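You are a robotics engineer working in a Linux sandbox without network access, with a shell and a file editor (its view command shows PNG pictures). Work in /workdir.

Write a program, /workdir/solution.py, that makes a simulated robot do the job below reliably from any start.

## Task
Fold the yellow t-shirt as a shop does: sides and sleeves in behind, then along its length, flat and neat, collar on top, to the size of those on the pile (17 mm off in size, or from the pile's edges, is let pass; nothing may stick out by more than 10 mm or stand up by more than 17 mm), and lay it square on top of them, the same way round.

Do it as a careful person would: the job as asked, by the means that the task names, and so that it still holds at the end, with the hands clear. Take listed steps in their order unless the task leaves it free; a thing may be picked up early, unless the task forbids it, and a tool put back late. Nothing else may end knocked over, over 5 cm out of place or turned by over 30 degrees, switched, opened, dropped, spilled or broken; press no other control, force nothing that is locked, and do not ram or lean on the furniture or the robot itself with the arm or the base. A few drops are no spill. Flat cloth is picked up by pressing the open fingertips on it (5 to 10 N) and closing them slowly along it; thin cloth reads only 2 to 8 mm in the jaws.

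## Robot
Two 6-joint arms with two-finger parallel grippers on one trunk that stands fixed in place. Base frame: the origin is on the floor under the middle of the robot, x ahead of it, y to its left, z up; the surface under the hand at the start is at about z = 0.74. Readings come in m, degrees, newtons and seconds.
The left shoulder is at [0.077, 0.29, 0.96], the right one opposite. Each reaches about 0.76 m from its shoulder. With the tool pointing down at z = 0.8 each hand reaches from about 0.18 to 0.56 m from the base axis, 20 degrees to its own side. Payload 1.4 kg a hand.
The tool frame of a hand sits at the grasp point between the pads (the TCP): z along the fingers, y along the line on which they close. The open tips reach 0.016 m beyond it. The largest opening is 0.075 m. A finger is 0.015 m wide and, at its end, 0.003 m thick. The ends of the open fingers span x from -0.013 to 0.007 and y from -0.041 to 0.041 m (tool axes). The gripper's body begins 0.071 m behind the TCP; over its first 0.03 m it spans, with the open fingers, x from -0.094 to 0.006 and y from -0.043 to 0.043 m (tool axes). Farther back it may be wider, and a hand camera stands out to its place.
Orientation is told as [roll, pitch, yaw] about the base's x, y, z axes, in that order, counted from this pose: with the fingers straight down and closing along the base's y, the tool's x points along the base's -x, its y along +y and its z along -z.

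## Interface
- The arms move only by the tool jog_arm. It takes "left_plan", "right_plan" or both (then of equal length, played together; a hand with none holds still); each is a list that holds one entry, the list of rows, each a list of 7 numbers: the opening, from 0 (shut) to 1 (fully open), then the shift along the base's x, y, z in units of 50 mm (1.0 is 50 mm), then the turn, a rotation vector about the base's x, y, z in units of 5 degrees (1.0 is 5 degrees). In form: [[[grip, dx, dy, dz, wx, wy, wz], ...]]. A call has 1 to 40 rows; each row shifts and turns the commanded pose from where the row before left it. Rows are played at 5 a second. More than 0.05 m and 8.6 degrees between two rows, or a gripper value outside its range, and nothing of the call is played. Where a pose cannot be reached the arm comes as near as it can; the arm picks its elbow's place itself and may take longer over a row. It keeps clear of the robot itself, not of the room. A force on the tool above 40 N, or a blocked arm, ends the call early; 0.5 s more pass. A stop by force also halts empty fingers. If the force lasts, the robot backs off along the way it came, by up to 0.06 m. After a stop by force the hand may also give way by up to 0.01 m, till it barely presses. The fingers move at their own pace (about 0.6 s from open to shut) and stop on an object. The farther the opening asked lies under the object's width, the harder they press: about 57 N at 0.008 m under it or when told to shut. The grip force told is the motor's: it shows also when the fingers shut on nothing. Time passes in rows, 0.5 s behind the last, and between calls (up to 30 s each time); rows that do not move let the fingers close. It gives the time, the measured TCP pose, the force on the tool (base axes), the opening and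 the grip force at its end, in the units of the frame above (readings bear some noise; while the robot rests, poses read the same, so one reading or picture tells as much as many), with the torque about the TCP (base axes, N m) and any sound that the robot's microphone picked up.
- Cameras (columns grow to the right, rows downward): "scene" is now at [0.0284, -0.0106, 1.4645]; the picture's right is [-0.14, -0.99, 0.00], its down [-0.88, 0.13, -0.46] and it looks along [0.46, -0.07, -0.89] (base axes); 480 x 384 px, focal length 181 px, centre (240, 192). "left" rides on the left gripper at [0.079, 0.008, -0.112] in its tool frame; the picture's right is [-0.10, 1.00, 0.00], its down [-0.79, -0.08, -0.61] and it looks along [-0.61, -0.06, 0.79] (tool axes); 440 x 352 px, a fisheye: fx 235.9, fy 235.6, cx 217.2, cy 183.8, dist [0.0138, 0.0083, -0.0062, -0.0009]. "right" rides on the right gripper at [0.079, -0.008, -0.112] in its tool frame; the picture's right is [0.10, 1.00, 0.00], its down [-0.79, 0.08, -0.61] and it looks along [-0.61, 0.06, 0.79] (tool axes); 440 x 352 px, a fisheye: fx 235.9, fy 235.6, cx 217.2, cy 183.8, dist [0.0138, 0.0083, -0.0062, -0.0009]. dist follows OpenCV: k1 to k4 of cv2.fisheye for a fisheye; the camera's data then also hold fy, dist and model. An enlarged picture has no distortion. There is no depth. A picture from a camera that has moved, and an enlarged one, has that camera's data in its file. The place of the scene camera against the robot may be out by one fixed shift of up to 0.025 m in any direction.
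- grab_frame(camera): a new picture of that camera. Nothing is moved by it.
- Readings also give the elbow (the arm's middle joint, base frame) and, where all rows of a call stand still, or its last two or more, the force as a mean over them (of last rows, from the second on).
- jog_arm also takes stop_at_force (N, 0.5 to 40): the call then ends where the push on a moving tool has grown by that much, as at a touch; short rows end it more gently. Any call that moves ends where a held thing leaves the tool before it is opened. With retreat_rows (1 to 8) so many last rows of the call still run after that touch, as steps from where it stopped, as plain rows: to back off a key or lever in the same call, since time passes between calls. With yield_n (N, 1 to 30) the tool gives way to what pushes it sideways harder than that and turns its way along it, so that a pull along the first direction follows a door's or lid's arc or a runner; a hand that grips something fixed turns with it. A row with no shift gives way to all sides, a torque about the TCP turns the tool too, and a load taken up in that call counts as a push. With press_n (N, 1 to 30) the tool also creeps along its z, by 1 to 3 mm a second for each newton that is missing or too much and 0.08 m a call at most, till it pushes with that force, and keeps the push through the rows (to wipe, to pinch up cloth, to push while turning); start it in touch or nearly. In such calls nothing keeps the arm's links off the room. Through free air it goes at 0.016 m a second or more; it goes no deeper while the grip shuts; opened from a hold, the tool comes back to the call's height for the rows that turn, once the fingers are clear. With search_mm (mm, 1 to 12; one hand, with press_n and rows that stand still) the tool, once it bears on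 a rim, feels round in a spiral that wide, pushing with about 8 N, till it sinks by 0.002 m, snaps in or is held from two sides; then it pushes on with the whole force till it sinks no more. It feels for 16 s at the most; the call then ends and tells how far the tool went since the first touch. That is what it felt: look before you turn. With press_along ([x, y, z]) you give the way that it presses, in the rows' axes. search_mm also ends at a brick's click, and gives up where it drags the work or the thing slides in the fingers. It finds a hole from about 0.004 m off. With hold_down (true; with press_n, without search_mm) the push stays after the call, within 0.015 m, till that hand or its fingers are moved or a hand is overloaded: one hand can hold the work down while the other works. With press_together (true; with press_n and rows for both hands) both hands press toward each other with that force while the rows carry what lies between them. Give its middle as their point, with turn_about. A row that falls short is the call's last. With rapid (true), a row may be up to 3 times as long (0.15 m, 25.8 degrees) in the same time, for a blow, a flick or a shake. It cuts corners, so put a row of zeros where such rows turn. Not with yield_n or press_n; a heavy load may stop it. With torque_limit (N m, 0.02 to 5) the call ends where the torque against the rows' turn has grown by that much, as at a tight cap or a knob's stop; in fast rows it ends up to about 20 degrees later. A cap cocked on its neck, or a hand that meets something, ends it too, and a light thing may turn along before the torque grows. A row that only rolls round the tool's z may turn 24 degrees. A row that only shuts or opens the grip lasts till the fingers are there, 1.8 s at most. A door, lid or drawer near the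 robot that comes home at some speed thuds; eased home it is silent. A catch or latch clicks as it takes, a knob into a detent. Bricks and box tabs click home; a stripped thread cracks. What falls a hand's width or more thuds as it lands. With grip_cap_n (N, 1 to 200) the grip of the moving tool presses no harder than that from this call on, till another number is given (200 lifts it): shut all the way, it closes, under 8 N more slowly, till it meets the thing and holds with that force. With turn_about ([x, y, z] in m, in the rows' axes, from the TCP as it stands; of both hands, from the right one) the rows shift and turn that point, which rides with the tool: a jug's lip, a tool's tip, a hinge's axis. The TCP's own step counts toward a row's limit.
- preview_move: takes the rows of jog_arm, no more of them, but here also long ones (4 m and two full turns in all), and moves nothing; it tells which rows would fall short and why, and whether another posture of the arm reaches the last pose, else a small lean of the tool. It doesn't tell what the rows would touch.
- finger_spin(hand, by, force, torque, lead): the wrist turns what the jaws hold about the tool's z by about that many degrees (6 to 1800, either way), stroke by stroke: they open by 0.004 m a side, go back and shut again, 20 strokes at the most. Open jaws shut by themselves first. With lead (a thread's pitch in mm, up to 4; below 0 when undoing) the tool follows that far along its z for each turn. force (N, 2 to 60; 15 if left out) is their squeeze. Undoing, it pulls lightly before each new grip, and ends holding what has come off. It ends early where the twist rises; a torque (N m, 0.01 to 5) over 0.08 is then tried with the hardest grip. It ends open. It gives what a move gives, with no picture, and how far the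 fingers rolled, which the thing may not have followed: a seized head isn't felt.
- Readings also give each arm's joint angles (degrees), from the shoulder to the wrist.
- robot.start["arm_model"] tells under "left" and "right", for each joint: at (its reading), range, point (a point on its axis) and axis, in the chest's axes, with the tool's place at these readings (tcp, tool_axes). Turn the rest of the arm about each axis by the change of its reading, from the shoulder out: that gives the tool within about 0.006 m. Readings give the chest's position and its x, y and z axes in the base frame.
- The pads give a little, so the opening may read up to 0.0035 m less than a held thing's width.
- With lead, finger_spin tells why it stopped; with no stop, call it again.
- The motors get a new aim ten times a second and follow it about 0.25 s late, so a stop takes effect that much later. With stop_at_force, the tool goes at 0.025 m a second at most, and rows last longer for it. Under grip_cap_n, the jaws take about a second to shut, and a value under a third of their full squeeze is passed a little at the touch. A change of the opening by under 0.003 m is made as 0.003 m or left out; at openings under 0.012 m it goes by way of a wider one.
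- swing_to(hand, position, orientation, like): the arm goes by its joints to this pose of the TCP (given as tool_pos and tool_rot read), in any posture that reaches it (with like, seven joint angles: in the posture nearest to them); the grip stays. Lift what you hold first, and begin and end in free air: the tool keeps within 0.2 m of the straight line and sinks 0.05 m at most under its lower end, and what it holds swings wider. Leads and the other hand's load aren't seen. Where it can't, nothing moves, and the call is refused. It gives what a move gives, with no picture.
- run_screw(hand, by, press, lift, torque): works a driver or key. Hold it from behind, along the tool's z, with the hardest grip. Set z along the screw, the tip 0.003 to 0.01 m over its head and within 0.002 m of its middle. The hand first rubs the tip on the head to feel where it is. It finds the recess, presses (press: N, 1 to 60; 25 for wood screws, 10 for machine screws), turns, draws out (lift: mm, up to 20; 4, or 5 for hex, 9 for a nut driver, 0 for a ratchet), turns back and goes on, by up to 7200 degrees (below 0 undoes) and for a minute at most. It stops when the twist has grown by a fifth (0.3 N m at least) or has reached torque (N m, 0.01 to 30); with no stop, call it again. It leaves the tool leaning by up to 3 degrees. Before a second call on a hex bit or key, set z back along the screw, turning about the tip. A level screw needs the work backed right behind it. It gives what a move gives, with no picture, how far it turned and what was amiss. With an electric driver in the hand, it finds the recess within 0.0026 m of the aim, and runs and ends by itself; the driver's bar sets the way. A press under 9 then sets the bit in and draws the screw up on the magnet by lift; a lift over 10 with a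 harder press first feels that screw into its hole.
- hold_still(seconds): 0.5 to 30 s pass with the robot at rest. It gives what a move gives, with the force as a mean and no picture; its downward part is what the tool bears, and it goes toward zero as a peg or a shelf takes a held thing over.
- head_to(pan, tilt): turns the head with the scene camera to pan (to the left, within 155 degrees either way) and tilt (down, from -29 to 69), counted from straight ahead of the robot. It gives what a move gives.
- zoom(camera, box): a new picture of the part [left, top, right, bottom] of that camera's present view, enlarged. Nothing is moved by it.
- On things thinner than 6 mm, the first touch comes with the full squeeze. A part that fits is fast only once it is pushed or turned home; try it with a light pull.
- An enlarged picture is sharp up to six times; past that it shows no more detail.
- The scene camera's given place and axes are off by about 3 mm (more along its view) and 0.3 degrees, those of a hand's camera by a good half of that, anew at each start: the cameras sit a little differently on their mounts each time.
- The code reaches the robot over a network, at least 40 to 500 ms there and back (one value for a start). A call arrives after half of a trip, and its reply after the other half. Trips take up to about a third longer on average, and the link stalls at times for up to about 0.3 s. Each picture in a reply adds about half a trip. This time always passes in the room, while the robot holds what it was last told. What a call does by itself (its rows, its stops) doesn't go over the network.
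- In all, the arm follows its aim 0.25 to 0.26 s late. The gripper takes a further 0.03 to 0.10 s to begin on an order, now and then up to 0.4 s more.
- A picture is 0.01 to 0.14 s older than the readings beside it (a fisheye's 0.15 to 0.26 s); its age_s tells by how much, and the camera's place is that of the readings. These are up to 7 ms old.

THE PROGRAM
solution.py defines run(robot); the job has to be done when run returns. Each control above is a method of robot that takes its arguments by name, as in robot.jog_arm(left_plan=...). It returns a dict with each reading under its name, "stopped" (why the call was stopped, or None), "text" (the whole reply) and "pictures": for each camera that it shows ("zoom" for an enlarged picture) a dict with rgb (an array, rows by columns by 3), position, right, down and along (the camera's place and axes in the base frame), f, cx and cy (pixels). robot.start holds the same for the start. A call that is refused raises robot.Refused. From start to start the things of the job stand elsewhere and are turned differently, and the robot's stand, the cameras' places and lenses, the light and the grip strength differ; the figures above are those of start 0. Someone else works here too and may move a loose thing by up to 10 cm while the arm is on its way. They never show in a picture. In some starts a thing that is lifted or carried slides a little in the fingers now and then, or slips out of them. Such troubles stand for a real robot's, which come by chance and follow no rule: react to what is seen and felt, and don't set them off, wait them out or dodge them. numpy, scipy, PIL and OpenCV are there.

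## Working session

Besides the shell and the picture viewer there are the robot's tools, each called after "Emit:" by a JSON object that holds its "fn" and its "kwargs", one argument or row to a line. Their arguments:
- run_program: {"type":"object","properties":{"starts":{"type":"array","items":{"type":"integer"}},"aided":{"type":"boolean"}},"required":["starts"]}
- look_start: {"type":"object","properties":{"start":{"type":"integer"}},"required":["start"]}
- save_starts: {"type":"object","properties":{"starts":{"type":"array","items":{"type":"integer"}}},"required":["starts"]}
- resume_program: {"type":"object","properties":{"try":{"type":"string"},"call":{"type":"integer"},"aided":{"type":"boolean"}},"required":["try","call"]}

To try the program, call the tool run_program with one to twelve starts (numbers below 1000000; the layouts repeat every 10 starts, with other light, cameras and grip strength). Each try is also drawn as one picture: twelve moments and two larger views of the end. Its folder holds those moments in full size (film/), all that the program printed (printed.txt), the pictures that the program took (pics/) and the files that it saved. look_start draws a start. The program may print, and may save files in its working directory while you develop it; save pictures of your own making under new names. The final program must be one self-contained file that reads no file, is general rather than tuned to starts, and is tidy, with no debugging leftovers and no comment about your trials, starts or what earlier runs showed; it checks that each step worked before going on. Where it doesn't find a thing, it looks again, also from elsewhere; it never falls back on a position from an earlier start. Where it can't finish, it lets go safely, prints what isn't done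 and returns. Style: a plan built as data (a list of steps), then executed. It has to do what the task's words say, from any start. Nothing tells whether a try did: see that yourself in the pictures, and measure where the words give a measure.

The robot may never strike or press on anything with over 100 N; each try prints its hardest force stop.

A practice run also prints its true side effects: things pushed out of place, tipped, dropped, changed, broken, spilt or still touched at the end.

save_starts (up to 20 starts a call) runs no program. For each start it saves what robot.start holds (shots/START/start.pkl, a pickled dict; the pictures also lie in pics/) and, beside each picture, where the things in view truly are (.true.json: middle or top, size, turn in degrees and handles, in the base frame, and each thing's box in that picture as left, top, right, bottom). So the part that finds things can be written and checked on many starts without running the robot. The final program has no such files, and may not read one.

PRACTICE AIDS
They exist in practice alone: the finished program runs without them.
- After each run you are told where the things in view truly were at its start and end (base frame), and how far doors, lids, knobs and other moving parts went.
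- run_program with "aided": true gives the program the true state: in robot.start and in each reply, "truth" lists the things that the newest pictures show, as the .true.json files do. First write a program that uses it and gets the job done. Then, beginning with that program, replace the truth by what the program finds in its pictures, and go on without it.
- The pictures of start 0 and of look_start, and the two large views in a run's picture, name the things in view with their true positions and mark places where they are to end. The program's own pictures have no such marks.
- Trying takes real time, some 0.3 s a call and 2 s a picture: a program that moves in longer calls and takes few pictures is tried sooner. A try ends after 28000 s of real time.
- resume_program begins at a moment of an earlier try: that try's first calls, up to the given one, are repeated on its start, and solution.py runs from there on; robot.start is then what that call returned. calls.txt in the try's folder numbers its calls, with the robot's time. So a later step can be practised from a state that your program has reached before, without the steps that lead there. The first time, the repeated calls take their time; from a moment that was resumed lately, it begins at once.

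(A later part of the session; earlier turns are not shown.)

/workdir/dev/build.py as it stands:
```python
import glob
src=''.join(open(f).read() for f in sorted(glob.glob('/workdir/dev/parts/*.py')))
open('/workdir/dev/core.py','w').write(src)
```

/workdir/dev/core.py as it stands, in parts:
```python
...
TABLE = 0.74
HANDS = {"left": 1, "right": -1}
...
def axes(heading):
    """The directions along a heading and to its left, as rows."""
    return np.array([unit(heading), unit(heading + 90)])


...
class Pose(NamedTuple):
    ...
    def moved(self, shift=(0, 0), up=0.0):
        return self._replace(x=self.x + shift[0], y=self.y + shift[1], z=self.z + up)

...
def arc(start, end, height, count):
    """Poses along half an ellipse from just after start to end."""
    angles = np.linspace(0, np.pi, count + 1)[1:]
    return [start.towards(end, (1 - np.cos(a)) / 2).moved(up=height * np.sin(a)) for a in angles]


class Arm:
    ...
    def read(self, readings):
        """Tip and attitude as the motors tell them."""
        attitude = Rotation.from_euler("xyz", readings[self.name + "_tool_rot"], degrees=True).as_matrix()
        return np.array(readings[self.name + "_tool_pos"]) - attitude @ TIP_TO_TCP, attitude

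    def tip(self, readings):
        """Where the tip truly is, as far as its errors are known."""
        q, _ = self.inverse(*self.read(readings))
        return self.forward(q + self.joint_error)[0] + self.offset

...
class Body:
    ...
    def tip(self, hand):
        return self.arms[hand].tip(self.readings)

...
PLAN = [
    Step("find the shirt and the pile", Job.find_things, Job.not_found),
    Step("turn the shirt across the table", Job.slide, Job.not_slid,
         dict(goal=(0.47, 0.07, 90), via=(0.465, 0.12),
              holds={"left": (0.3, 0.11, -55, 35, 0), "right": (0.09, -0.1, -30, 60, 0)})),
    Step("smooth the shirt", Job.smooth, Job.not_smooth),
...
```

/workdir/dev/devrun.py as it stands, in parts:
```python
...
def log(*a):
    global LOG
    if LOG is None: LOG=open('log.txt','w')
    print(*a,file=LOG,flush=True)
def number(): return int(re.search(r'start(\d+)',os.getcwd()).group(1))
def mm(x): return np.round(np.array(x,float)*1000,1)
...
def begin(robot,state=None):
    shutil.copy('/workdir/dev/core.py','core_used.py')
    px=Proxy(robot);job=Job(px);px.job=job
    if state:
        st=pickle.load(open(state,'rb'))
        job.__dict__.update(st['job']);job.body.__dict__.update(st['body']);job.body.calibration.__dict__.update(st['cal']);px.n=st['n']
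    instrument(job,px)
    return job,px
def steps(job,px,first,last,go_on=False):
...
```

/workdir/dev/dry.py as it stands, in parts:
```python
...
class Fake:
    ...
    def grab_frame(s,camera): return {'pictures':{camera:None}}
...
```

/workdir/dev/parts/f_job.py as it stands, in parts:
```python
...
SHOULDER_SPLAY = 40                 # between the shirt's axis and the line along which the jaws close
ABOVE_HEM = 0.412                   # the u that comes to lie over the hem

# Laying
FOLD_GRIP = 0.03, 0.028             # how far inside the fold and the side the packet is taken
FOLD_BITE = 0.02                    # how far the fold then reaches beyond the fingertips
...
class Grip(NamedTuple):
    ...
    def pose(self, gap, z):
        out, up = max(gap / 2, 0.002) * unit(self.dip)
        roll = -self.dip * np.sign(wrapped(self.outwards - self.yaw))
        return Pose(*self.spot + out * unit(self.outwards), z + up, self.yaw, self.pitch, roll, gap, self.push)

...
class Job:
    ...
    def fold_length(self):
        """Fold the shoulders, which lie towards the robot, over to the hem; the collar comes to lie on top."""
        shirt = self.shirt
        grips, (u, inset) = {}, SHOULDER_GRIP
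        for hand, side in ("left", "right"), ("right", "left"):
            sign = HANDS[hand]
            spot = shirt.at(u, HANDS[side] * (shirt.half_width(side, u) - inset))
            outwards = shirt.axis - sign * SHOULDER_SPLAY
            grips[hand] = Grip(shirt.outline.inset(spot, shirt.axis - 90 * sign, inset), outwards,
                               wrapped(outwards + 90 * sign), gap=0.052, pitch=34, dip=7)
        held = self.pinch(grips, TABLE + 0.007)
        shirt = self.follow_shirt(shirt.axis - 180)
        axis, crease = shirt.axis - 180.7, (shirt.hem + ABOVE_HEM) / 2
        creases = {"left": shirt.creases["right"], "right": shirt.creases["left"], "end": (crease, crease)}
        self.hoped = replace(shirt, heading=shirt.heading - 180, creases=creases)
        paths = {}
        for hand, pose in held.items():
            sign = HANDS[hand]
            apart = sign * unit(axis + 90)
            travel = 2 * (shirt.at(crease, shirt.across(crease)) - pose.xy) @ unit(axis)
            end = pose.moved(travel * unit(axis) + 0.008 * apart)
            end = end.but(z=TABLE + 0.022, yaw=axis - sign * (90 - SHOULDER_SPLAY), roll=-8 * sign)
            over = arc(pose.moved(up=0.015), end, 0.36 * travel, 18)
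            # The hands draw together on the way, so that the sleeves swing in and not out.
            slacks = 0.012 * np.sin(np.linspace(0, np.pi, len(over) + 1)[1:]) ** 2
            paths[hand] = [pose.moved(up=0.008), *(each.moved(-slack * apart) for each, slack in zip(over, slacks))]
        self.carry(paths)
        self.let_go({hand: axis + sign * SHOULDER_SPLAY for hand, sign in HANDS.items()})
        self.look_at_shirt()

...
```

```bash
cd /workdir; cat > solution.py <<'EOF'
import sys; sys.path.insert(0,'/workdir/dev')
from devrun import *
def run(robot):
    job,px=begin(robot,f'/workdir/runs/046_start{number()}/state_6.pkl');b=job.body
    old=b.move
    def move(w,*a,**k):
        old(w,*a,**k)
    s0=job.shirt
    def cu():
        t=px.truth;A=axes(s0.axis-180)
        f=lambda p:np.r_[mm(A@(np.array(p[:2])-s0.middle)),mm(p[2]-TABLE)]
        log('CUFF',*[f(p) for p in t['own_corners'][2:]],'hands',*[f(b.tip(h)) for h in HANDS])
    def carry(paths):
        n=len(paths['left']);cuts=[3,5,7,9,11,13,15,17]
        for i,j in zip([0]+cuts,cuts+[n]):
            b.move({h:p[i:j] for h,p in paths.items()})
            t=px.tag;px.tag=t+'f'
            for h in HANDS: px.grab_frame(camera=h)
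            px.zoom(camera='scene',box=[140,90,340,250]);px.tag=t;cu()
    job.carry=carry
    px.zoom(camera='scene',box=[140,90,340,250]);cu()
    steps(job,px,7,8,go_on=True);cu()
EOF
cat dev/mont.py; cat dev/cuffs.py | head -40
```

```text
import sys,glob,cv2,numpy as np,os
args=sys.argv[1:]
cols=3;sc=1.0
fs=[]
for a in args:
    if a.startswith('c='): cols=int(a[2:])
    elif a.startswith('s='): sc=float(a[2:])
    else: fs+=sorted(glob.glob(a))
ims=[]
for f in fs:
    im=cv2.imread(f)
    im=cv2.resize(im,None,fx=sc,fy=sc,interpolation=cv2.INTER_AREA if sc<1 else cv2.INTER_CUBIC)
    t=f.split('/');lab=(t[-2].split('start')[-1]+' ' if len(t)>1 else '')+t[-1][:-4]
    cv2.putText(im,lab,(4,14),0,0.5,(0,0,0),3);cv2.putText(im,lab,(4,14),0,0.5,(255,255,255),1)
    ims.append(im)
h=max(i.shape[0] for i in ims);w=max(i.shape[1] for i in ims)
rows=-(-len(ims)//cols)
M=np.zeros((rows*h,cols*w,3),np.uint8)
for k,im in enumerate(ims):
    M[k//cols*h:k//cols*h+im.shape[0],k%cols*w:k%cols*w+im.shape[1]]=im
cv2.imwrite('/workdir/dev/m.png',M)
print(len(ims),M.shape)
import sys;sys.path.insert(0,'/workdir/dev')
from after import *
ims=[];rows=[]
Y=lambda T:[t for t in T if 'yellow' in t['name']][0]
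for d in sorted(sum((glob.glob(a) for a in sys.argv[1:]),[])):
    if not os.path.exists(d+'/state_7.pkl'): continue
    out=[]
    for i in(5,6):
        f=sorted(glob.glob(d+f'/s{i}_*zoom.pkl'))[-1];p,T,_=pickle.load(open(f,'rb'));t=Y(T);c=np.array(t['own_corners']);n=np.array(t['neck'][:2])
        s=pickle.load(open(d+f'/state_{i}.pkl','rb'))['job']['shirt']
        off=s.at(.4345,0)-n
        l=s.local(c[2:,:2]+off);l[:,1]-=[s.across(u) for u in l[:,0]];out+=[l.ravel()*1e3,(c[2:,2]-TABLE)*1e3]
    c7=np.array(eval(re.search(r'cuffs=(\[\[.*?\]\])',open(d+'/log.txt').read())[1]))
    rows.append((c7[1,1],d,out,c7))
    im,g=ortho(p,s.at(.3,s.across(.3)),s.axis,TABLE+.012,a=(-.16,.17),b=(-.11,.11),s=1.2,lab=f'{d[-4:]} {c7[1,1]:.0f}')
    for q in c[2:,:2]+off: cv2.circle(im,g(q),4,(0,0,255),1)
    ims.append((c7[1,1],im))
for _,d,out,c7 in sorted(rows,key=lambda r:r[0]): print(d[5:8],d[-4:],'s5',out[0],out[1],'s6',out[2],out[3],'after',c7.ravel())
sheet([i for _,i in sorted(ims,key=lambda r:r[0])],6)
```

Emit:
{"fn": "resume_program", "kwargs": {
  "try": "046_start1146",
  "call": 54,
  "aided": true
}}

```text
start 1146: the program ran to its end; ended at 119 s after 47 calls; force stops 0; side effects: none; picture: runs/047_start1146/film.png
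truly, at the start (base frame, m): yellow t-shirt middle [0.473, 0.041, 0.742], its own corners (two of the hem, then the upper outer ends) [[0.267, -0.157, 0.742], [0.22, 0.173, 0.742], [0.551, 0.307, 0.743], [0.622, -0.193, 0.743]], the middle of its top edge [0.674, 0.069, 0.742], 100% lying open; folded green t-shirt middle [0.513, -0.392, 0.78], turned -93.0 degrees; folded blue t-shirt middle [0.523, -0.392, 0.759], turned -96.0 degrees; linen board middle [0.518, -0.388, 0.744], turned -94.0 degrees
truly, at the end (base frame, m): yellow t-shirt middle [0.562, 0.009, 0.754], its own corners (two of the hem, then the upper outer ends) [[0.655, 0.016, 0.751], [0.657, 0.001, 0.75], [0.561, -0.051, 0.749], [0.522, 0.09, 0.766]], the middle of its top edge [0.67, 0.013, 0.744], 25% lying open; folded green t-shirt middle [0.513, -0.392, 0.78], turned -93.0 degrees; folded blue t-shirt middle [0.523, -0.392, 0.759], turned -96.0 degrees; linen board middle [0.518, -0.388, 0.744], turned -94.0 degrees
```

```bash
cd /workdir; grep -E "CUFF|TRUTH|follow" runs/047_start1146/log.txt; python dev/mont.py c=4 s=0.55 'runs/047_start1146/s7f_*zoom.png' runs/047_start1146/s7_*zoom.png
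```

```text
CUFF [-144.1  -54.7   12. ] [-140.8   22.2   20. ] hands [-242.5  513.   177.1] [-271.1 -524.5  178.8]
   61 follow [-14.1  -1.9] 1.3 hands [392.4 -64.8] [398.1  56.2]
CUFF [-150.1  -55.6   44. ] [-144.7   25.3   46. ] hands [-170.1   55.9   71.1] [-175.3  -58.9   72.1]
CUFF [-123.   -51.4   76. ] [-106.8   21.2   76. ] hands [-136.8   54.8  110.5] [-141.1  -56.1  113.8]
CUFF [-50.4 -66.6  48. ] [-47.2   7.4  32. ] hands [-88.4  53.4 134.3] [-90.6 -54.1 141. ]
CUFF [-11.5 -70.7  31. ] [-16.7  56.5  25. ] hands [-27.7  52.2 150.9] [-29.7 -52.3 157.4]
CUFF [ 70.6 -68.2  27. ] [ 3.6 64.9 26. ] hands [ 34.9  53.6 150. ] [ 37.4 -52.4 159.2]
CUFF [ 84.8 -62.6   9. ] [36.9 75.9 21. ] hands [ 94.7  60.1 136. ] [ 98.6 -51.8 140.4]
CUFF [ 94.7 -66.9   9. ] [59.  79.2 25. ] hands [148.7  61.4 115.2] [154.6 -55.3 111.5]
CUFF [ 99.6 -68.1   9. ] [63.9 74.1 27. ] hands [177.1  66.3  67.3] [186.8 -59.2  73.2]
CUFF [101.6 -68.1   9. ] [68.8 71.9 26. ] hands [190.8  68.3  28.1] [199.4 -60.2  29.4]
TRUTH 7 hemspread=15 neck-hem lateral=-3 along=14 sides=[193. 175. 200. 169.] top=0.782 cuffs=[[-10.1, -56.4], [-38.8, 87.0]] neck=[103.2  -0.4] hem=[88.9 -3.9] top=0.782
CUFF [101.6 -68.1   9. ] [66.9 74.  26. ] hands [-241.4  513.6  176.7] [-274.3 -525.5  180.4]
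11 (633, 1056, 3)
```

View /workdir/dev/m.png

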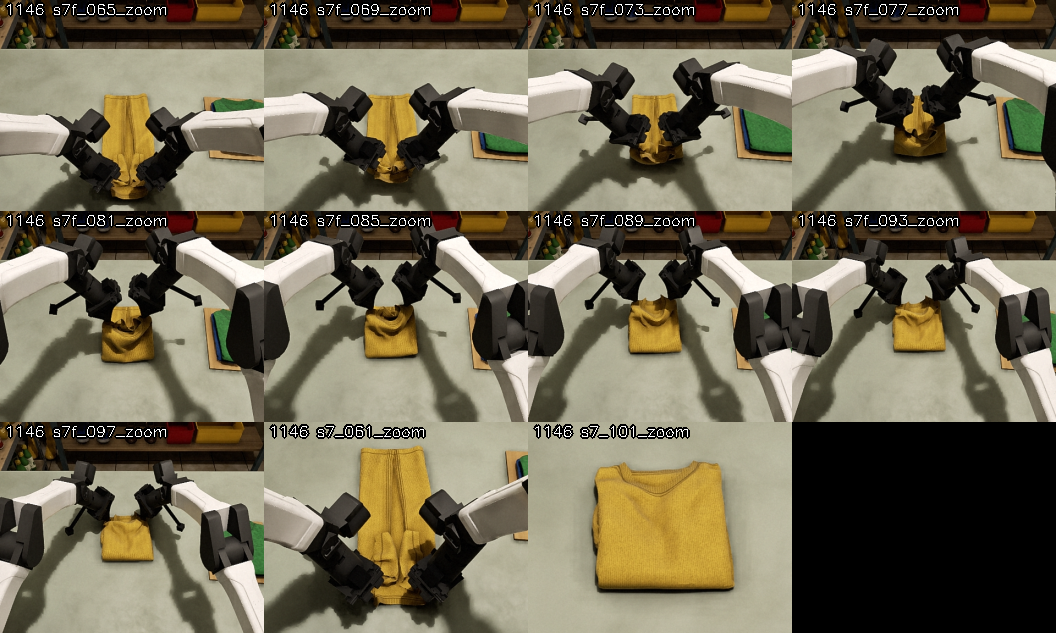

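```bash
cd /workdir; ls runs/047_start1146/s7f_*left.png; python dev/mont.py c=3 s=0.9 'runs/047_start1146/s7f_06[37]_left.png' 'runs/047_start1146/s7f_07[159]_left.png' 'runs/047_start1146/s7f_08[37]_left.png' 'runs/047_start1146/s7f_072_right.png' 'runs/047_start1146/s7f_076_right.png'
```

```text
runs/047_start1146/s7f_063_left.png
runs/047_start1146/s7f_067_left.png
runs/047_start1146/s7f_071_left.png
runs/047_start1146/s7f_075_left.png
runs/047_start1146/s7f_079_left.png
runs/047_start1146/s7f_083_left.png
runs/047_start1146/s7f_087_left.png
runs/047_start1146/s7f_091_left.png
runs/047_start1146/s7f_095_left.png
9 (951, 1188, 3)
```

View /workdir/dev/m.png

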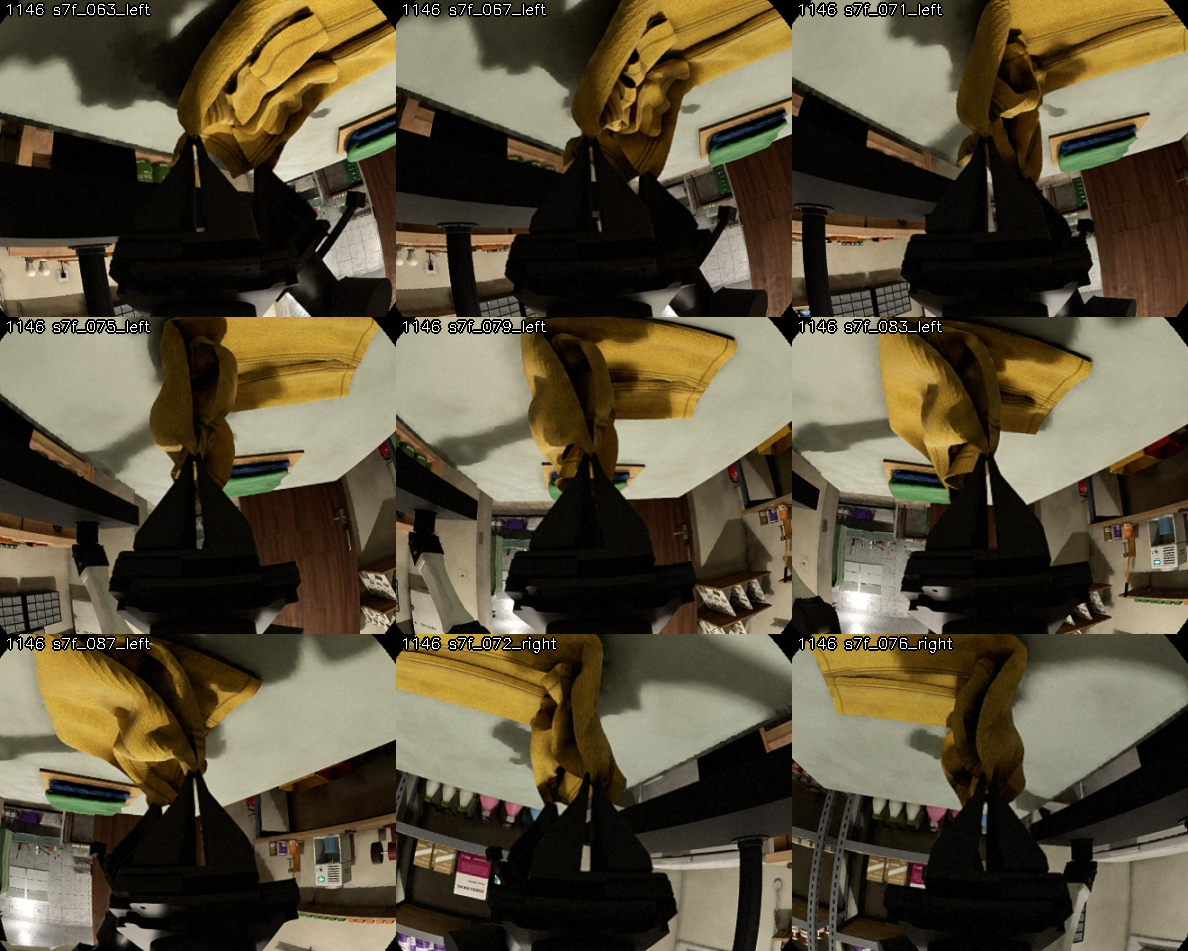

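```bash
cd /workdir
cp -r dev/parts dev/parts_046
python - <<'EOF'
import re
p='/workdir/dev/parts/f_job.py';s=open(p).read()
s=s.replace("""ABOVE_HEM = 0.412                   # the u that comes to lie over the hem
""","""ABOVE_HEM = 0.412                   # the u that comes to lie over the hem
ARC_HEIGHT = 0.36                   # of the hands' way, against its length
DRAW_IN = 0.012                     # how far the hands draw together on it, so that the sleeves swing in
""")
s=s.replace("over = arc(pose.moved(up=0.015), end, 0.36 * travel, 18)","over = arc(pose.moved(up=0.015), end, ARC_HEIGHT * travel, 18)")
s=s.replace("""            # The hands draw together on the way, so that the sleeves swing in and not out.
            slacks = 0.012 *""","""            slacks = DRAW_IN *""")
open(p,'w').write(s)
EOF
python dev/build.py; cat dev/dry.py
```

```text
# dry run: fake robot, reports reach / clearance margins of every move
import sys;sys.path.insert(0,'/workdir/dev')
import build,core,pickle
from core import *
def box(x,y,z,n=4): return np.array([[a,b,c] for a in np.linspace(*x,n) for b in np.linspace(*y,n) for c in np.linspace(*z,n)])
HANDPTS=np.vstack([box((-.006,.094),(-.043,.043),(.087,.12)),box((-.1,-.065),(-.022,.022),(.108,.148),3),box((.014,.074),(-.03,.03),(.12,.2),3),box((-.007,.013),(-.01,.01),(.0,.08),2)])
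def body_points(arm,q):
    tip,R,_=arm.forward(q);P=HANDPTS@R.T+tip
    a=turn('z',q[0]);b=a@turn('y',q[1]);c=b@turn('y',q[2]);d=c@turn('y',q[3])
    p2=arm.shoulder+.02*a[:,0]+UPPER_ARM*b[:,2];p3=p2+c@FOREARM;p4=p3-WRIST*d[:,2]
    L=np.vstack([np.linspace(arm.shoulder,p2,6),np.linspace(p2,p3,7),np.linspace(p3,p4,3)])
    return P,L
def margins(arms,qs,pile=None):
    from scipy.spatial.distance import cdist
    B={h:body_points(arms[h],qs[h]) for h in qs};m={}
    for h,(P,L) in B.items():
        q=np.degrees(qs[h])
        m[h[0]+'plate']=min(np.maximum(P[:,0]-.17,P[:,2]-.85).min(),np.maximum(L[-1,0]-.21,L[-1,2]-.89))*1000
        if pile is not None:
            l=np.abs((P[:-8,:2]-pile.middle)@np.array([unit(pile.axis),unit(pile.axis+90)]).T)-[.125,.105]
            m[h[0]+'pile']=np.maximum(l.max(1),P[:-8,2]-PT[0]).min()*1000
        m[h[0]+'table']=(P[:-8,2].min()-.74)*1000
        m[h[0]+'J6']=118-abs(q[5]);m[h[0]+'J5']=90-abs(q[4]);m[h[0]+'J4']=min(178+q[3],5-q[3])
    (P,L),(Q,M)=B['left'],B['right']
    m['hands']=min(cdist(P,Q).min(),cdist(P,M).min()-.04,cdist(L,Q).min()-.04,cdist(L,M).min()-.115)*1000
    return m
PT=[.791];DR=[0.0]
class FakeOutline:
    level=.746;colour=yellow;points=None;area=1;mask=np.ones(1)
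    def area_beyond(s,o): return 0
    def inset(s,p,*a): return p
class Fake:
    class Refused(Exception): pass
    def __init__(s,start): s.start=start;s.t=0
    def jog_arm(s,**k):
        n=len([v for kk,v in k.items() if 'plan' in kk][0][0]);s.t+=n*.2+.7
        A=s.job.body.arms;r={'stopped':None,'text':''}
        for h,a in A.items():
            tip,R,_=a.forward(a.q);r[h+'_tool_pos']=tip+R@TIP_TO_TCP;r[h+'_tool_rot']=Rotation.from_matrix(R).as_euler('xyz',degrees=True);r[h+'_opening']=.003;r[h+'_grasp_force']=50
        return r
    def head_to(s,**k): pass
    def grab_frame(s,camera): return {'pictures':{camera:None}}
def make(start):
    st=pickle.load(open(f'/workdir/shots/{start}/start.pkl','rb'))
    import json,glob
    T={t['name']:t for t in json.load(open(glob.glob(f'/workdir/shots/{start+10*(start==4)}/pics/*scene*.true.json')[0]))['things']}
    f=Fake(st);job=Job(f);f.job=job
    y=T['yellow t-shirt'];C=np.array(y['own_corners'])[:,:2];o=(C[0]+C[1])/2;u=np.array(y['neck'][:2])-o;u/=np.linalg.norm(u)
    job.shirt=Shirt(o+u*MIDDLE,heading_of(u))
    g=T['folded green t-shirt'];h=g['yaw']+90
    job.pile=Shirt(np.array(g['centre'][:2])-unit(h)*(COLLAR-.1145-MIDDLE),h,{'left':(.0945,.0945),'right':(.0945,.0945),'end':(.223,.223)})
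    job.body.calibration.sight=lambda *a:True
    job.shirt.outline=FakeOutline()
    def look(*a):
        job.body.park();job.shirt=job.hoped or job.shirt;job.hoped=None;return job.shirt
    job.look_at_shirt=look
    job.body.close_up=lambda *a:(None,job.shirt.outline);Shirt.followed=lambda s,*a:s
    job.body.tip=lambda h:np.array(job.body.pose(h)[:3])
    def lookp():
        p=job.body.pose('right');l=sys._getframe(1).f_locals
        if 'fingers' in l:
            m=pushed(l['board'],l['way'],l['bend'])[:2];job.pushes.append((l['board'].copy(),l['way'],l['bend']));job.pile=replace(job.pile,centre=job.pile.centre+m-job.pile.middle)
            if job.verbose: print('   pile',m.round(3),round(job.pile.axis),'lever',round(lever_for(l['bend']),3))
        if job.laid and job.seat is None: job.seat=np.zeros(2);job.shirt=job.pile
        job.body.park();return job.pile
    job.look_at_pile=lookp;job.pushes=[];job.drift=lambda:DR[0]
    job.pile.outline=FakeOutline()
    def after(st):
        if st.action is Job.fold_length:
            job.shirt.centre=job.at-[.402-MIDDLE,0];print('   fold end',job.at.round(3)) if job.verbose else 0
        if st.action is Job.push_pile:
            pass
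        if st.action is Job.lay_on_pile: PT[0]=.826
        if st.action is Job.smooth: PT[0]=.791
    def let_go(a,old=job.let_go,**k):
        job.at=np.mean([job.body.pose(h).xy for h in HANDS],0);old(a,**k)
    job.let_go=let_go
    job.fake_after=after
    rec={h:[] for h in HANDS}
    for h,a in job.body.arms.items():
        def row(p,a=a,h=h,old=a.row):
            r=old(p);rec[h].append((a.q.copy(),np.degrees(Rotation.from_matrix(a.forward(a.q)[1]@p.attitude.T).magnitude())));return r
        a.row=row
    old=job.body.move;job.worst={}
    def move(w,*a,**k):
        for h in rec: rec[h].clear()
        old(w,*a,**k);A=job.body.arms;M={}
        for i in range(max(map(len,rec.values()))):
            m=margins(A,{h:rec[h][i][0] if rec[h] else A[h].q for h in rec},None if sys._getframe(1).f_code.co_name=='push_pile' and i>7 else job.pile)
            for h in rec: m[h[0]+'lean']=-rec[h][i][1] if rec[h] else 0
            for kk,v in m.items():
                if v<M.get(kk,(1e9,))[0]: M[kk]=(v,i)
        for kk,v in M.items(): job.worst[kk]=min(job.worst.get(kk,1e9),v[0])
        if job.verbose: print(f'     {sys._getframe(1).f_code.co_name:12s} n={i+1:3d}',' '.join(f'{kk}={v[0]:.0f}@{v[1]}' for kk,v in M.items() if v[0]<(-.5 if 'lean' in kk else 12 if 'J' in kk else 35)))
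    job.body.move=move
    return job,f
if __name__=='__main__':
    for a in sys.argv[2:]: exec(a)
    starts=eval(sys.argv[1]);W={}
    for start in starts:
        job,f=make(start);job.verbose=len(starts)==1
        job.body.park()
        for i,st in enumerate(PLAN[1:]):
            if job.verbose: print(st.what,f'{f.t:.0f}')
            job.worst={}
            if st.action is Job.smooth: job.shirt.outline.points=np.array([job.shirt.at(u,v) for u,v in[(0,.12),(.4,.12),(0,-.12),(.38,-.12)]])
            st.action(job,**st.settings)
            if st.action is Job.push_pile:
                for _ in range(5):
                    if st.fault(job,**st.settings): st.action(job,**st.settings)
                gap=min(job.shirt.distance(np.array([pushed(b,w*t,k)[:2]+a*unit(pushed(b,w*t,k)[2])+c*unit(pushed(b,w*t,k)[2]+90) for t in np.linspace(0,1,20) for a in(-.125,.135) for c in (-.105,0,.115)])).min() for b,w,k in job.pushes)
                print(start,'pushes',[(float(round(w,2)),float(round(k,1))) for _,w,k in job.pushes],'end',(np.r_[job.pile.middle*1e3,job.pile.axis]-job.station(st.settings.get('goal'))*[1e3,1e3,1]).round(),'gap',round(gap*1e3),st.fault(job,**st.settings));job.pushes=[]
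            if hasattr(job,'fake_after'): job.fake_after(st)
            for k,v in job.worst.items():
                if v<W.setdefault(st.what,{}).get(k,(1e9,))[0]: W[st.what][k]=(v,start)
    for w,M in W.items(): print(w,':',' '.join(f'{kk}={v[0]:.0f}#{v[1]}' for kk,v in M.items() if v[0]<(-.5 if 'lean' in kk else 12 if 'J' in kk else 35)))
    print('time',f.t)
```

```bash
cd /workdir; python dev/dry.py 'range(10)' | tail -16; echo; python dev/dry.py 'range(10)' 'core.SLEEVE_GRIP=(.335,.215)' 'PLAN[1].settings["goal"]=(.5,.07,90)' 'PLAN[1].settings["via"]=(.48,.12)' 'core.DRAW_IN=.025'| tail -16
```

```text
9 pushes [(0.21, -0.8), (0.21, -0.7)] end [-2. -1. -1.] gap 45 None
9 pushes [(-0.21, -0.8), (-0.21, -0.8)] end [ 0.  0. -0.] gap 7 None
turn the shirt across the table : rplate=27#5 llean=-30#0 rlean=-23#0
smooth the shirt : rpile=35#1 llean=-15#4 rlean=-24#4
fold the near side in : 
draw the shirt nearer : 
fold the far side in : llean=-2#0
turn the collar towards the robot : lJ6=9#0 rtable=30#0 rlean=-39#0
fold the shoulders over to the hem : lplate=26#0 ltable=22#0 rplate=26#0 rpile=13#3 rtable=26#0 llean=-20#1 rlean=-18#1
make room for the pile : ltable=26#0 rpile=19#1 rtable=14#0 llean=-18#0 rlean=-24#0
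push the pile in front of the shirt : rpile=10#9 rJ4=12#1 rlean=-11#6
line the shirt up with the pile : ltable=24#8 rtable=12#0 llean=-18#8 rlean=-26#0
pull the shirt onto the pile : lplate=18#2 lpile=20#0 rpile=15#5 rtable=35#5 rlean=-7#5
pat the shirt flat : 
push the pile back into its place : rpile=24#5 rJ6=6#9 rlean=-11#7
time 242.9

9 pushes [(0.21, -0.8), (0.21, -0.7)] end [-2. -1. -1.] gap 45 None
9 pushes [(-0.21, -0.8), (-0.21, -0.8)] end [ 0.  0. -0.] gap 7 None
turn the shirt across the table : rplate=27#5 llean=-30#0 rlean=-28#1
smooth the shirt : rpile=27#1 llean=-21#0 rlean=-30#0
fold the near side in : llean=-4#0
draw the shirt nearer : 
fold the far side in : llean=-11#0
turn the collar towards the robot : lJ6=9#0 rtable=30#0 rlean=-39#0
fold the shoulders over to the hem : lplate=26#0 ltable=22#0 rplate=26#0 rpile=13#3 rtable=26#0 hands=22#2 llean=-20#2 rlean=-18#2
make room for the pile : ltable=26#0 rpile=19#1 rtable=14#0 llean=-18#0 rlean=-24#0
push the pile in front of the shirt : rpile=10#9 rJ4=12#1 rlean=-11#6
line the shirt up with the pile : ltable=24#8 rtable=12#0 llean=-18#8 rlean=-26#0
pull the shirt onto the pile : lplate=18#2 lpile=20#0 rpile=15#5 rtable=35#5 rlean=-7#5
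pat the shirt flat : 
push the pile back into its place : rpile=24#5 rJ6=6#9 rlean=-11#7
time 244.3
```

```bash
cd /workdir; cat > solution.py <<'EOF'
import sys; sys.path.insert(0,'/workdir/dev')
from devrun import *
def run(robot):
    job,px=begin(robot);n=number()
    core.SLEEVE_GRIP=[(.335,.215),(.345,.2)][n%2]
    PLAN[1].settings["goal"]=(.495,.07,90);PLAN[1].settings["via"]=(.48,.12)
    steps(job,px,0,8,go_on=True)
EOF
```

```text
(no output)
```

Emit:
{"fn": "run_program", "kwargs": {
  "starts": [1160,1161,1162,1163,1164,1165,1166,1167,1168,1169,1171,1178],
  "aided": true
}}

```text
start 1160: the program ran to its end; ended at 126 s after 65 calls; force stops 0; side effects: none; picture: runs/048_start1160/film.png
truly, at the start (base frame, m): yellow t-shirt middle [0.549, -0.022, 0.742], its own corners (two of the hem, then the upper outer ends) [[0.32, -0.191, 0.742], [0.316, 0.142, 0.742], [0.661, 0.232, 0.743], [0.667, -0.273, 0.743]], the middle of its top edge [0.752, -0.019, 0.742], 100% lying open; folded green t-shirt middle [0.484, -0.418, 0.78], turned -74.0 degrees; folded blue t-shirt middle [0.493, -0.406, 0.759], turned -76.0 degrees; linen board middle [0.487, -0.412, 0.744], turned -75.0 degrees
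truly, at the end (base frame, m): yellow t-shirt middle [0.58, 0.006, 0.754], its own corners (two of the hem, then the upper outer ends) [[0.664, 0.021, 0.754], [0.668, 0.003, 0.754], [0.597, 0.064, 0.755], [0.612, -0.024, 0.748]], the middle of its top edge [0.687, -0.009, 0.742], 24% lying open; folded green t-shirt middle [0.484, -0.418, 0.78], turned -74.0 degrees; folded blue t-shirt middle [0.493, -0.406, 0.759], turned -76.0 degrees; linen board middle [0.487, -0.412, 0.744], turned -75.0 degrees

start 1161: the program ran to its end; ended at 138 s after 67 calls; force stops 0; side effects: none; picture: runs/048_start1161/film.png
truly, at the start (base frame, m): yellow t-shirt middle [0.525, 0.045, 0.742], its own corners (two of the hem, then the upper outer ends) [[0.255, -0.048, 0.742], [0.351, 0.271, 0.742], [0.707, 0.254, 0.743], [0.563, -0.229, 0.743]], the middle of its top edge [0.719, -0.013, 0.742], 100% lying open; folded green t-shirt middle [0.436, -0.369, 0.78], turned -77.0 degrees; folded blue t-shirt middle [0.446, -0.356, 0.759], turned -79.0 degrees; linen board middle [0.44, -0.363, 0.744], turned -78.0 degrees
truly, at the end (base frame, m): yellow t-shirt middle [0.597, 0.001, 0.754], its own corners (two of the hem, then the upper outer ends) [[0.688, 0.025, 0.751], [0.692, -0.012, 0.753], [0.614, 0.029, 0.759], [0.619, 0.02, 0.748]], the middle of its top edge [0.7, 0.003, 0.751], 25% lying open; folded green t-shirt middle [0.436, -0.369, 0.78], turned -77.0 degrees; folded blue t-shirt middle [0.446, -0.356, 0.759], turned -79.0 degrees; linen board middle [0.44, -0.363, 0.744], turned -78.0 degrees

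start 1162: the program ran to its end; ended at 352 s after 202 calls; force stops 0; side effects: none; picture: runs/048_start1162/film.png
truly, at the start (base frame, m): yellow t-shirt middle [0.525, 0.061, 0.742], its own corners (two of the hem, then the upper outer ends) [[0.25, -0.014, 0.742], [0.366, 0.298, 0.742], [0.721, 0.257, 0.743], [0.544, -0.216, 0.743]], the middle of its top edge [0.715, -0.01, 0.742], 100% lying open; folded green t-shirt middle [0.503, -0.436, 0.78], turned -70.0 degrees; folded blue t-shirt middle [0.512, -0.427, 0.759], turned -73.0 degrees; linen board middle [0.506, -0.43, 0.744], turned -71.0 degrees
truly, at the end (base frame, m): yellow t-shirt middle [0.499, 0.033, 0.745], its own corners (two of the hem, then the upper outer ends) [[0.487, -0.22, 0.746], [0.35, -0.137, 0.754], [0.568, 0.11, 0.759], [0.742, 0.02, 0.743]], the middle of its top edge [0.572, 0.221, 0.742], 77% lying open; folded green t-shirt middle [0.503, -0.436, 0.78], turned -70.0 degrees; folded blue t-shirt middle [0.512, -0.427, 0.759], turned -73.0 degrees; linen board middle [0.506, -0.43, 0.744], turned -71.0 degrees
While trying to fold the far side in: the left hand caught no cloth.
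While trying to fold the far side in: the cloth slipped from a hand.
While trying to fold the far side in: the cloth slipped from a hand.
While trying to fold the far side in: the left hand caught no cloth.
While trying to fold the far side in: the left hand caught no cloth.
While trying to fold the far side in: the left hand caught no cloth.
While trying to fold the far side in: the left hand caught no cloth.
While trying to fold the far side in: a move ended early (stopped in row 16 (left hand): the arm was blocked; the commanded pose is now the measured one).
While trying to fold the far side in: a move ended early (stopped in row 16 (left hand): the arm was blocked; the commanded pose is now the measured one).
FAULT 5 the right side is not folded

start 1163: the program ran to its end; ended at 115 s after 66 calls; force stops 0; side effects: none; picture: runs/048_start1163/film.png
truly, at the start (base frame, m): yellow t-shirt middle [0.497, 0.123, 0.742], its own corners (two of the hem, then the upper outer ends) [[0.274, -0.055, 0.742], [0.257, 0.278, 0.742], [0.599, 0.381, 0.743], [0.625, -0.123, 0.743]], the middle of its top edge [0.7, 0.134, 0.742], 100% lying open; folded green t-shirt middle [0.45, -0.359, 0.78], turned -103.0 degrees; folded blue t-shirt middle [0.46, -0.36, 0.759], turned -105.0 degrees; linen board middle [0.456, -0.356, 0.744], turned -104.0 degrees
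truly, at the end (base frame, m): yellow t-shirt middle [0.579, 0.012, 0.754], its own corners (two of the hem, then the upper outer ends) [[0.666, 0.013, 0.75], [0.674, -0.006, 0.755], [0.592, 0.043, 0.761], [0.585, 0.061, 0.749]], the middle of its top edge [0.686, 0.002, 0.749], 25% lying open; folded green t-shirt middle [0.45, -0.359, 0.78], turned -103.0 degrees; folded blue t-shirt middle [0.46, -0.36, 0.759], turned -105.0 degrees; linen board middle [0.456, -0.356, 0.744], turned -104.0 degrees

start 1164: the program ran to its end; ended at 135 s after 70 calls; force stops 0; side effects: none; picture: runs/048_start1164/film.png
truly, at the start (base frame, m): yellow t-shirt middle [0.497, 0.01, 0.742], its own corners (two of the hem, then the upper outer ends) [[0.29, -0.186, 0.742], [0.245, 0.144, 0.742], [0.577, 0.275, 0.743], [0.645, -0.225, 0.743]], the middle of its top edge [0.698, 0.037, 0.742], 100% lying open; folded green t-shirt middle [0.469, -0.4, 0.78], turned -98.0 degrees
truly, at the end (base frame, m): yellow t-shirt middle [0.585, 0.01, 0.753], its own corners (two of the hem, then the upper outer ends) [[0.672, 0.023, 0.752], [0.669, 0.002, 0.754], [0.607, 0.059, 0.761], [0.61, 0.038, 0.748]], the middle of its top edge [0.696, 0.003, 0.742], 27% lying open; folded green t-shirt middle [0.469, -0.4, 0.78], turned -98.0 degrees; folded blue t-shirt middle [0.479, -0.404, 0.759], turned -100.0 degrees; linen board middle [0.475, -0.396, 0.744], turned -99.0 degrees

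start 1165: the program ran to its end; ended at 180 s after 88 calls; force stops 0; side effects: none; picture: runs/048_start1165/film.png
truly, at the start (base frame, m): yellow t-shirt middle [0.465, 0.05, 0.742], its own corners (two of the hem, then the upper outer ends) [[0.186, -0.008, 0.742], [0.32, 0.296, 0.742], [0.671, 0.235, 0.743], [0.468, -0.227, 0.743]], the middle of its top edge [0.65, -0.031, 0.742], 100% lying open; folded green t-shirt middle [0.433, -0.383, 0.78], turned -89.0 degrees; folded blue t-shirt middle [0.443, -0.379, 0.759], turned -91.0 degrees; linen board middle [0.438, -0.378, 0.744], turned -90.0 degrees
truly, at the end (base frame, m): yellow t-shirt middle [0.574, 0.014, 0.753], its own corners (two of the hem, then the upper outer ends) [[0.665, 0.032, 0.751], [0.665, -0.008, 0.755], [0.589, 0.016, 0.745], [0.554, 0.075, 0.749]], the middle of its top edge [0.683, 0.019, 0.742], 28% lying open; folded green t-shirt middle [0.433, -0.383, 0.78], turned -89.0 degrees; folded blue t-shirt middle [0.443, -0.379, 0.759], turned -91.0 degrees; linen board middle [0.438, -0.378, 0.744], turned -90.0 degrees

start 1166: the program ran to its end; ended at 338 s after 190 calls; force stops 0; side effects: none; picture: runs/048_start1166/film.png
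truly, at the start (base frame, m): yellow t-shirt middle [0.473, 0.041, 0.742], its own corners (two of the hem, then the upper outer ends) [[0.267, -0.157, 0.742], [0.22, 0.173, 0.742], [0.551, 0.307, 0.743], [0.622, -0.193, 0.743]], the middle of its top edge [0.674, 0.069, 0.742], 100% lying open; folded green t-shirt middle [0.513, -0.392, 0.78], turned -93.0 degrees; folded blue t-shirt middle [0.523, -0.392, 0.759], turned -96.0 degrees; linen board middle [0.518, -0.388, 0.744], turned -94.0 degrees
truly, at the end (base frame, m): yellow t-shirt middle [0.519, 0.041, 0.744], its own corners (two of the hem, then the upper outer ends) [[0.552, -0.2, 0.748], [0.39, -0.151, 0.752], [0.567, 0.131, 0.764], [0.759, 0.076, 0.741]], the middle of its top edge [0.554, 0.242, 0.742], 75% lying open; folded green t-shirt middle [0.513, -0.392, 0.78], turned -93.0 degrees; folded blue t-shirt middle [0.523, -0.392, 0.759], turned -96.0 degrees; linen board middle [0.518, -0.388, 0.744], turned -94.0 degrees
While trying to fold the far side in: the left hand caught no cloth.
While trying to fold the far side in: the left hand caught no cloth.
While trying to fold the far side in: the left hand caught no cloth.
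While trying to fold the far side in: the left hand caught no cloth.
While trying to fold the far side in: the left hand caught no cloth.
While trying to fold the far side in: the left hand caught no cloth.
While trying to fold the far side in: the left hand caught no cloth.
While trying to fold the far side in: the left hand caught no cloth.
While trying to fold the far side in: a move ended early (stopped in row 16 (left hand): the arm was blocked; the commanded pose is now the measured one).
FAULT 5 the right side is not folded

start 1167: the program ran to its end; ended at 129 s after 67 calls; force stops 0; side effects: none; picture: runs/048_start1167/film.png
truly, at the start (base frame, m): yellow t-shirt middle [0.481, 0.055, 0.742], its own corners (two of the hem, then the upper outer ends) [[0.239, -0.095, 0.742], [0.262, 0.237, 0.742], [0.613, 0.298, 0.743], [0.578, -0.205, 0.743]], the middle of its top edge [0.683, 0.04, 0.742], 100% lying open; folded green t-shirt middle [0.473, -0.44, 0.78], turned -120.0 degrees; folded blue t-shirt middle [0.482, -0.436, 0.759], turned -122.0 degrees; linen board middle [0.48, -0.438, 0.744], turned -121.0 degrees
truly, at the end (base frame, m): yellow t-shirt middle [0.577, 0.004, 0.754], its own corners (two of the hem, then the upper outer ends) [[0.661, 0.016, 0.75], [0.662, -0.012, 0.756], [0.616, 0.014, 0.759], [0.635, 0.023, 0.748]], the middle of its top edge [0.684, -0.01, 0.742], 25% lying open; folded green t-shirt middle [0.473, -0.44, 0.78], turned -120.0 degrees; folded blue t-shirt middle [0.482, -0.436, 0.759], turned -122.0 degrees; linen board middle [0.48, -0.438, 0.744], turned -121.0 degrees

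start 1168: the program ran to its end; ended at 377 s after 207 calls; force stops 0; side effects: none; picture: runs/048_start1168/film.png
truly, at the start (base frame, m): yellow t-shirt middle [0.513, 0.041, 0.742], its own corners (two of the hem, then the upper outer ends) [[0.239, -0.039, 0.742], [0.35, 0.275, 0.742], [0.705, 0.24, 0.743], [0.537, -0.235, 0.743]], the middle of its top edge [0.704, -0.027, 0.742], 100% lying open; folded green t-shirt middle [0.412, -0.434, 0.78], turned -89.0 degrees; folded blue t-shirt middle [0.422, -0.43, 0.759], turned -92.0 degrees; linen board middle [0.417, -0.429, 0.744], turned -91.0 degrees
truly, at the end (base frame, m): yellow t-shirt middle [0.474, 0.002, 0.745], its own corners (two of the hem, then the upper outer ends) [[0.426, -0.205, 0.742], [0.357, -0.183, 0.756], [0.537, 0.093, 0.755], [0.713, 0.009, 0.741]], the middle of its top edge [0.527, 0.194, 0.742], 69% lying open; folded green t-shirt middle [0.412, -0.434, 0.78], turned -89.0 degrees; folded blue t-shirt middle [0.422, -0.43, 0.759], turned -92.0 degrees; linen board middle [0.417, -0.429, 0.744], turned -91.0 degrees
While trying to fold the far side in: the cloth slipped from a hand.
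While trying to fold the far side in: the cloth slipped from a hand.
While trying to fold the far side in: the cloth slipped from a hand.
While trying to fold the far side in: the cloth slipped from a hand.
While trying to fold the far side in: the left hand caught no cloth.
While trying to fold the far side in: the left hand caught no cloth.
While trying to fold the far side in: the left hand caught no cloth.
While trying to fold the far side in: the left hand caught no cloth.
While trying to fold the far side in: a move ended early (stopped in row 16 (left hand): the arm was blocked; the commanded pose is now the measured one).
FAULT 5 the right side is not folded

start 1169: the program ran to its end; ended at 116 s after 65 calls; force stops 0; side effects: none; picture: runs/048_start1169/film.png
truly, at the start (base frame, m): yellow t-shirt middle [0.549, 0.052, 0.742], its own corners (two of the hem, then the upper outer ends) [[0.401, -0.193, 0.742], [0.27, 0.113, 0.742], [0.555, 0.329, 0.743], [0.753, -0.135, 0.743]], the middle of its top edge [0.735, 0.131, 0.742], 100% lying open; folded green t-shirt middle [0.514, -0.449, 0.78], turned -63.0 degrees; folded blue t-shirt middle [0.52, -0.445, 0.759], turned -65.0 degrees; linen board middle [0.516, -0.442, 0.744], turned -64.0 degrees
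truly, at the end (base frame, m): yellow t-shirt middle [0.583, 0.014, 0.755], its own corners (two of the hem, then the upper outer ends) [[0.674, 0.028, 0.751], [0.675, -0.012, 0.753], [0.586, 0.045, 0.77], [0.581, 0.057, 0.751]], the middle of its top edge [0.68, 0.002, 0.748], 26% lying open; folded green t-shirt middle [0.514, -0.449, 0.78], turned -63.0 degrees; folded blue t-shirt middle [0.52, -0.445, 0.759], turned -65.0 degrees; linen board middle [0.516, -0.442, 0.744], turned -64.0 degrees

start 1171: the program ran to its end; ended at 132 s after 65 calls; force stops 0; side effects: none; picture: runs/048_start1171/film.png
truly, at the start (base frame, m): yellow t-shirt middle [0.525, 0.045, 0.742], its own corners (two of the hem, then the upper outer ends) [[0.255, -0.048, 0.742], [0.351, 0.271, 0.742], [0.707, 0.254, 0.743], [0.563, -0.229, 0.743]], the middle of its top edge [0.719, -0.013, 0.742], 100% lying open; folded green t-shirt middle [0.436, -0.369, 0.78], turned -77.0 degrees; folded blue t-shirt middle [0.446, -0.356, 0.759], turned -79.0 degrees; linen board middle [0.44, -0.363, 0.744], turned -78.0 degrees
truly, at the end (base frame, m): yellow t-shirt middle [0.587, 0.004, 0.754], its own corners (two of the hem, then the upper outer ends) [[0.692, 0.022, 0.752], [0.683, -0.017, 0.75], [0.593, 0.035, 0.763], [0.585, 0.029, 0.748]], the middle of its top edge [0.69, 0.012, 0.752], 25% lying open; folded green t-shirt middle [0.436, -0.369, 0.78], turned -77.0 degrees; folded blue t-shirt middle [0.446, -0.356, 0.759], turned -79.0 degrees; linen board middle [0.44, -0.363, 0.744], turned -78.0 degrees

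start 1178: the program ran to its end; ended at 383 s after 193 calls; force stops 0; side effects: none; picture: runs/048_start1178/film.png
truly, at the start (base frame, m): yellow t-shirt middle [0.513, 0.041, 0.742], its own corners (two of the hem, then the upper outer ends) [[0.239, -0.039, 0.742], [0.35, 0.275, 0.742], [0.705, 0.241, 0.743], [0.537, -0.235, 0.743]], the middle of its top edge [0.704, -0.026, 0.742], 100% lying open; folded green t-shirt middle [0.412, -0.434, 0.78], turned -89.0 degrees; folded blue t-shirt middle [0.422, -0.43, 0.759], turned -92.0 degrees; linen board middle [0.417, -0.429, 0.744], turned -91.0 degrees
truly, at the end (base frame, m): yellow t-shirt middle [0.506, 0.034, 0.745], its own corners (two of the hem, then the upper outer ends) [[0.518, -0.219, 0.742], [0.387, -0.151, 0.755], [0.572, 0.123, 0.757], [0.748, 0.046, 0.744]], the middle of its top edge [0.556, 0.23, 0.742], 76% lying open; folded green t-shirt middle [0.412, -0.434, 0.78], turned -89.0 degrees; folded blue t-shirt middle [0.422, -0.43, 0.759], turned -92.0 degrees; linen board middle [0.417, -0.429, 0.744], turned -91.0 degrees
While trying to fold the far side in: the left hand caught no cloth.
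While trying to fold the far side in: the cloth slipped from a hand.
While trying to fold the far side in: the left hand caught no cloth.
While trying to fold the far side in: the left hand caught no cloth.
While trying to fold the far side in: the left hand caught no cloth.
While trying to fold the far side in: the left hand caught no cloth.
While trying to fold the far side in: the left hand caught no cloth.
While trying to fold the far side in: the left hand caught no cloth.
While trying to fold the far side in: the left hand caught no cloth.
FAULT 5 the right side is not folded
```

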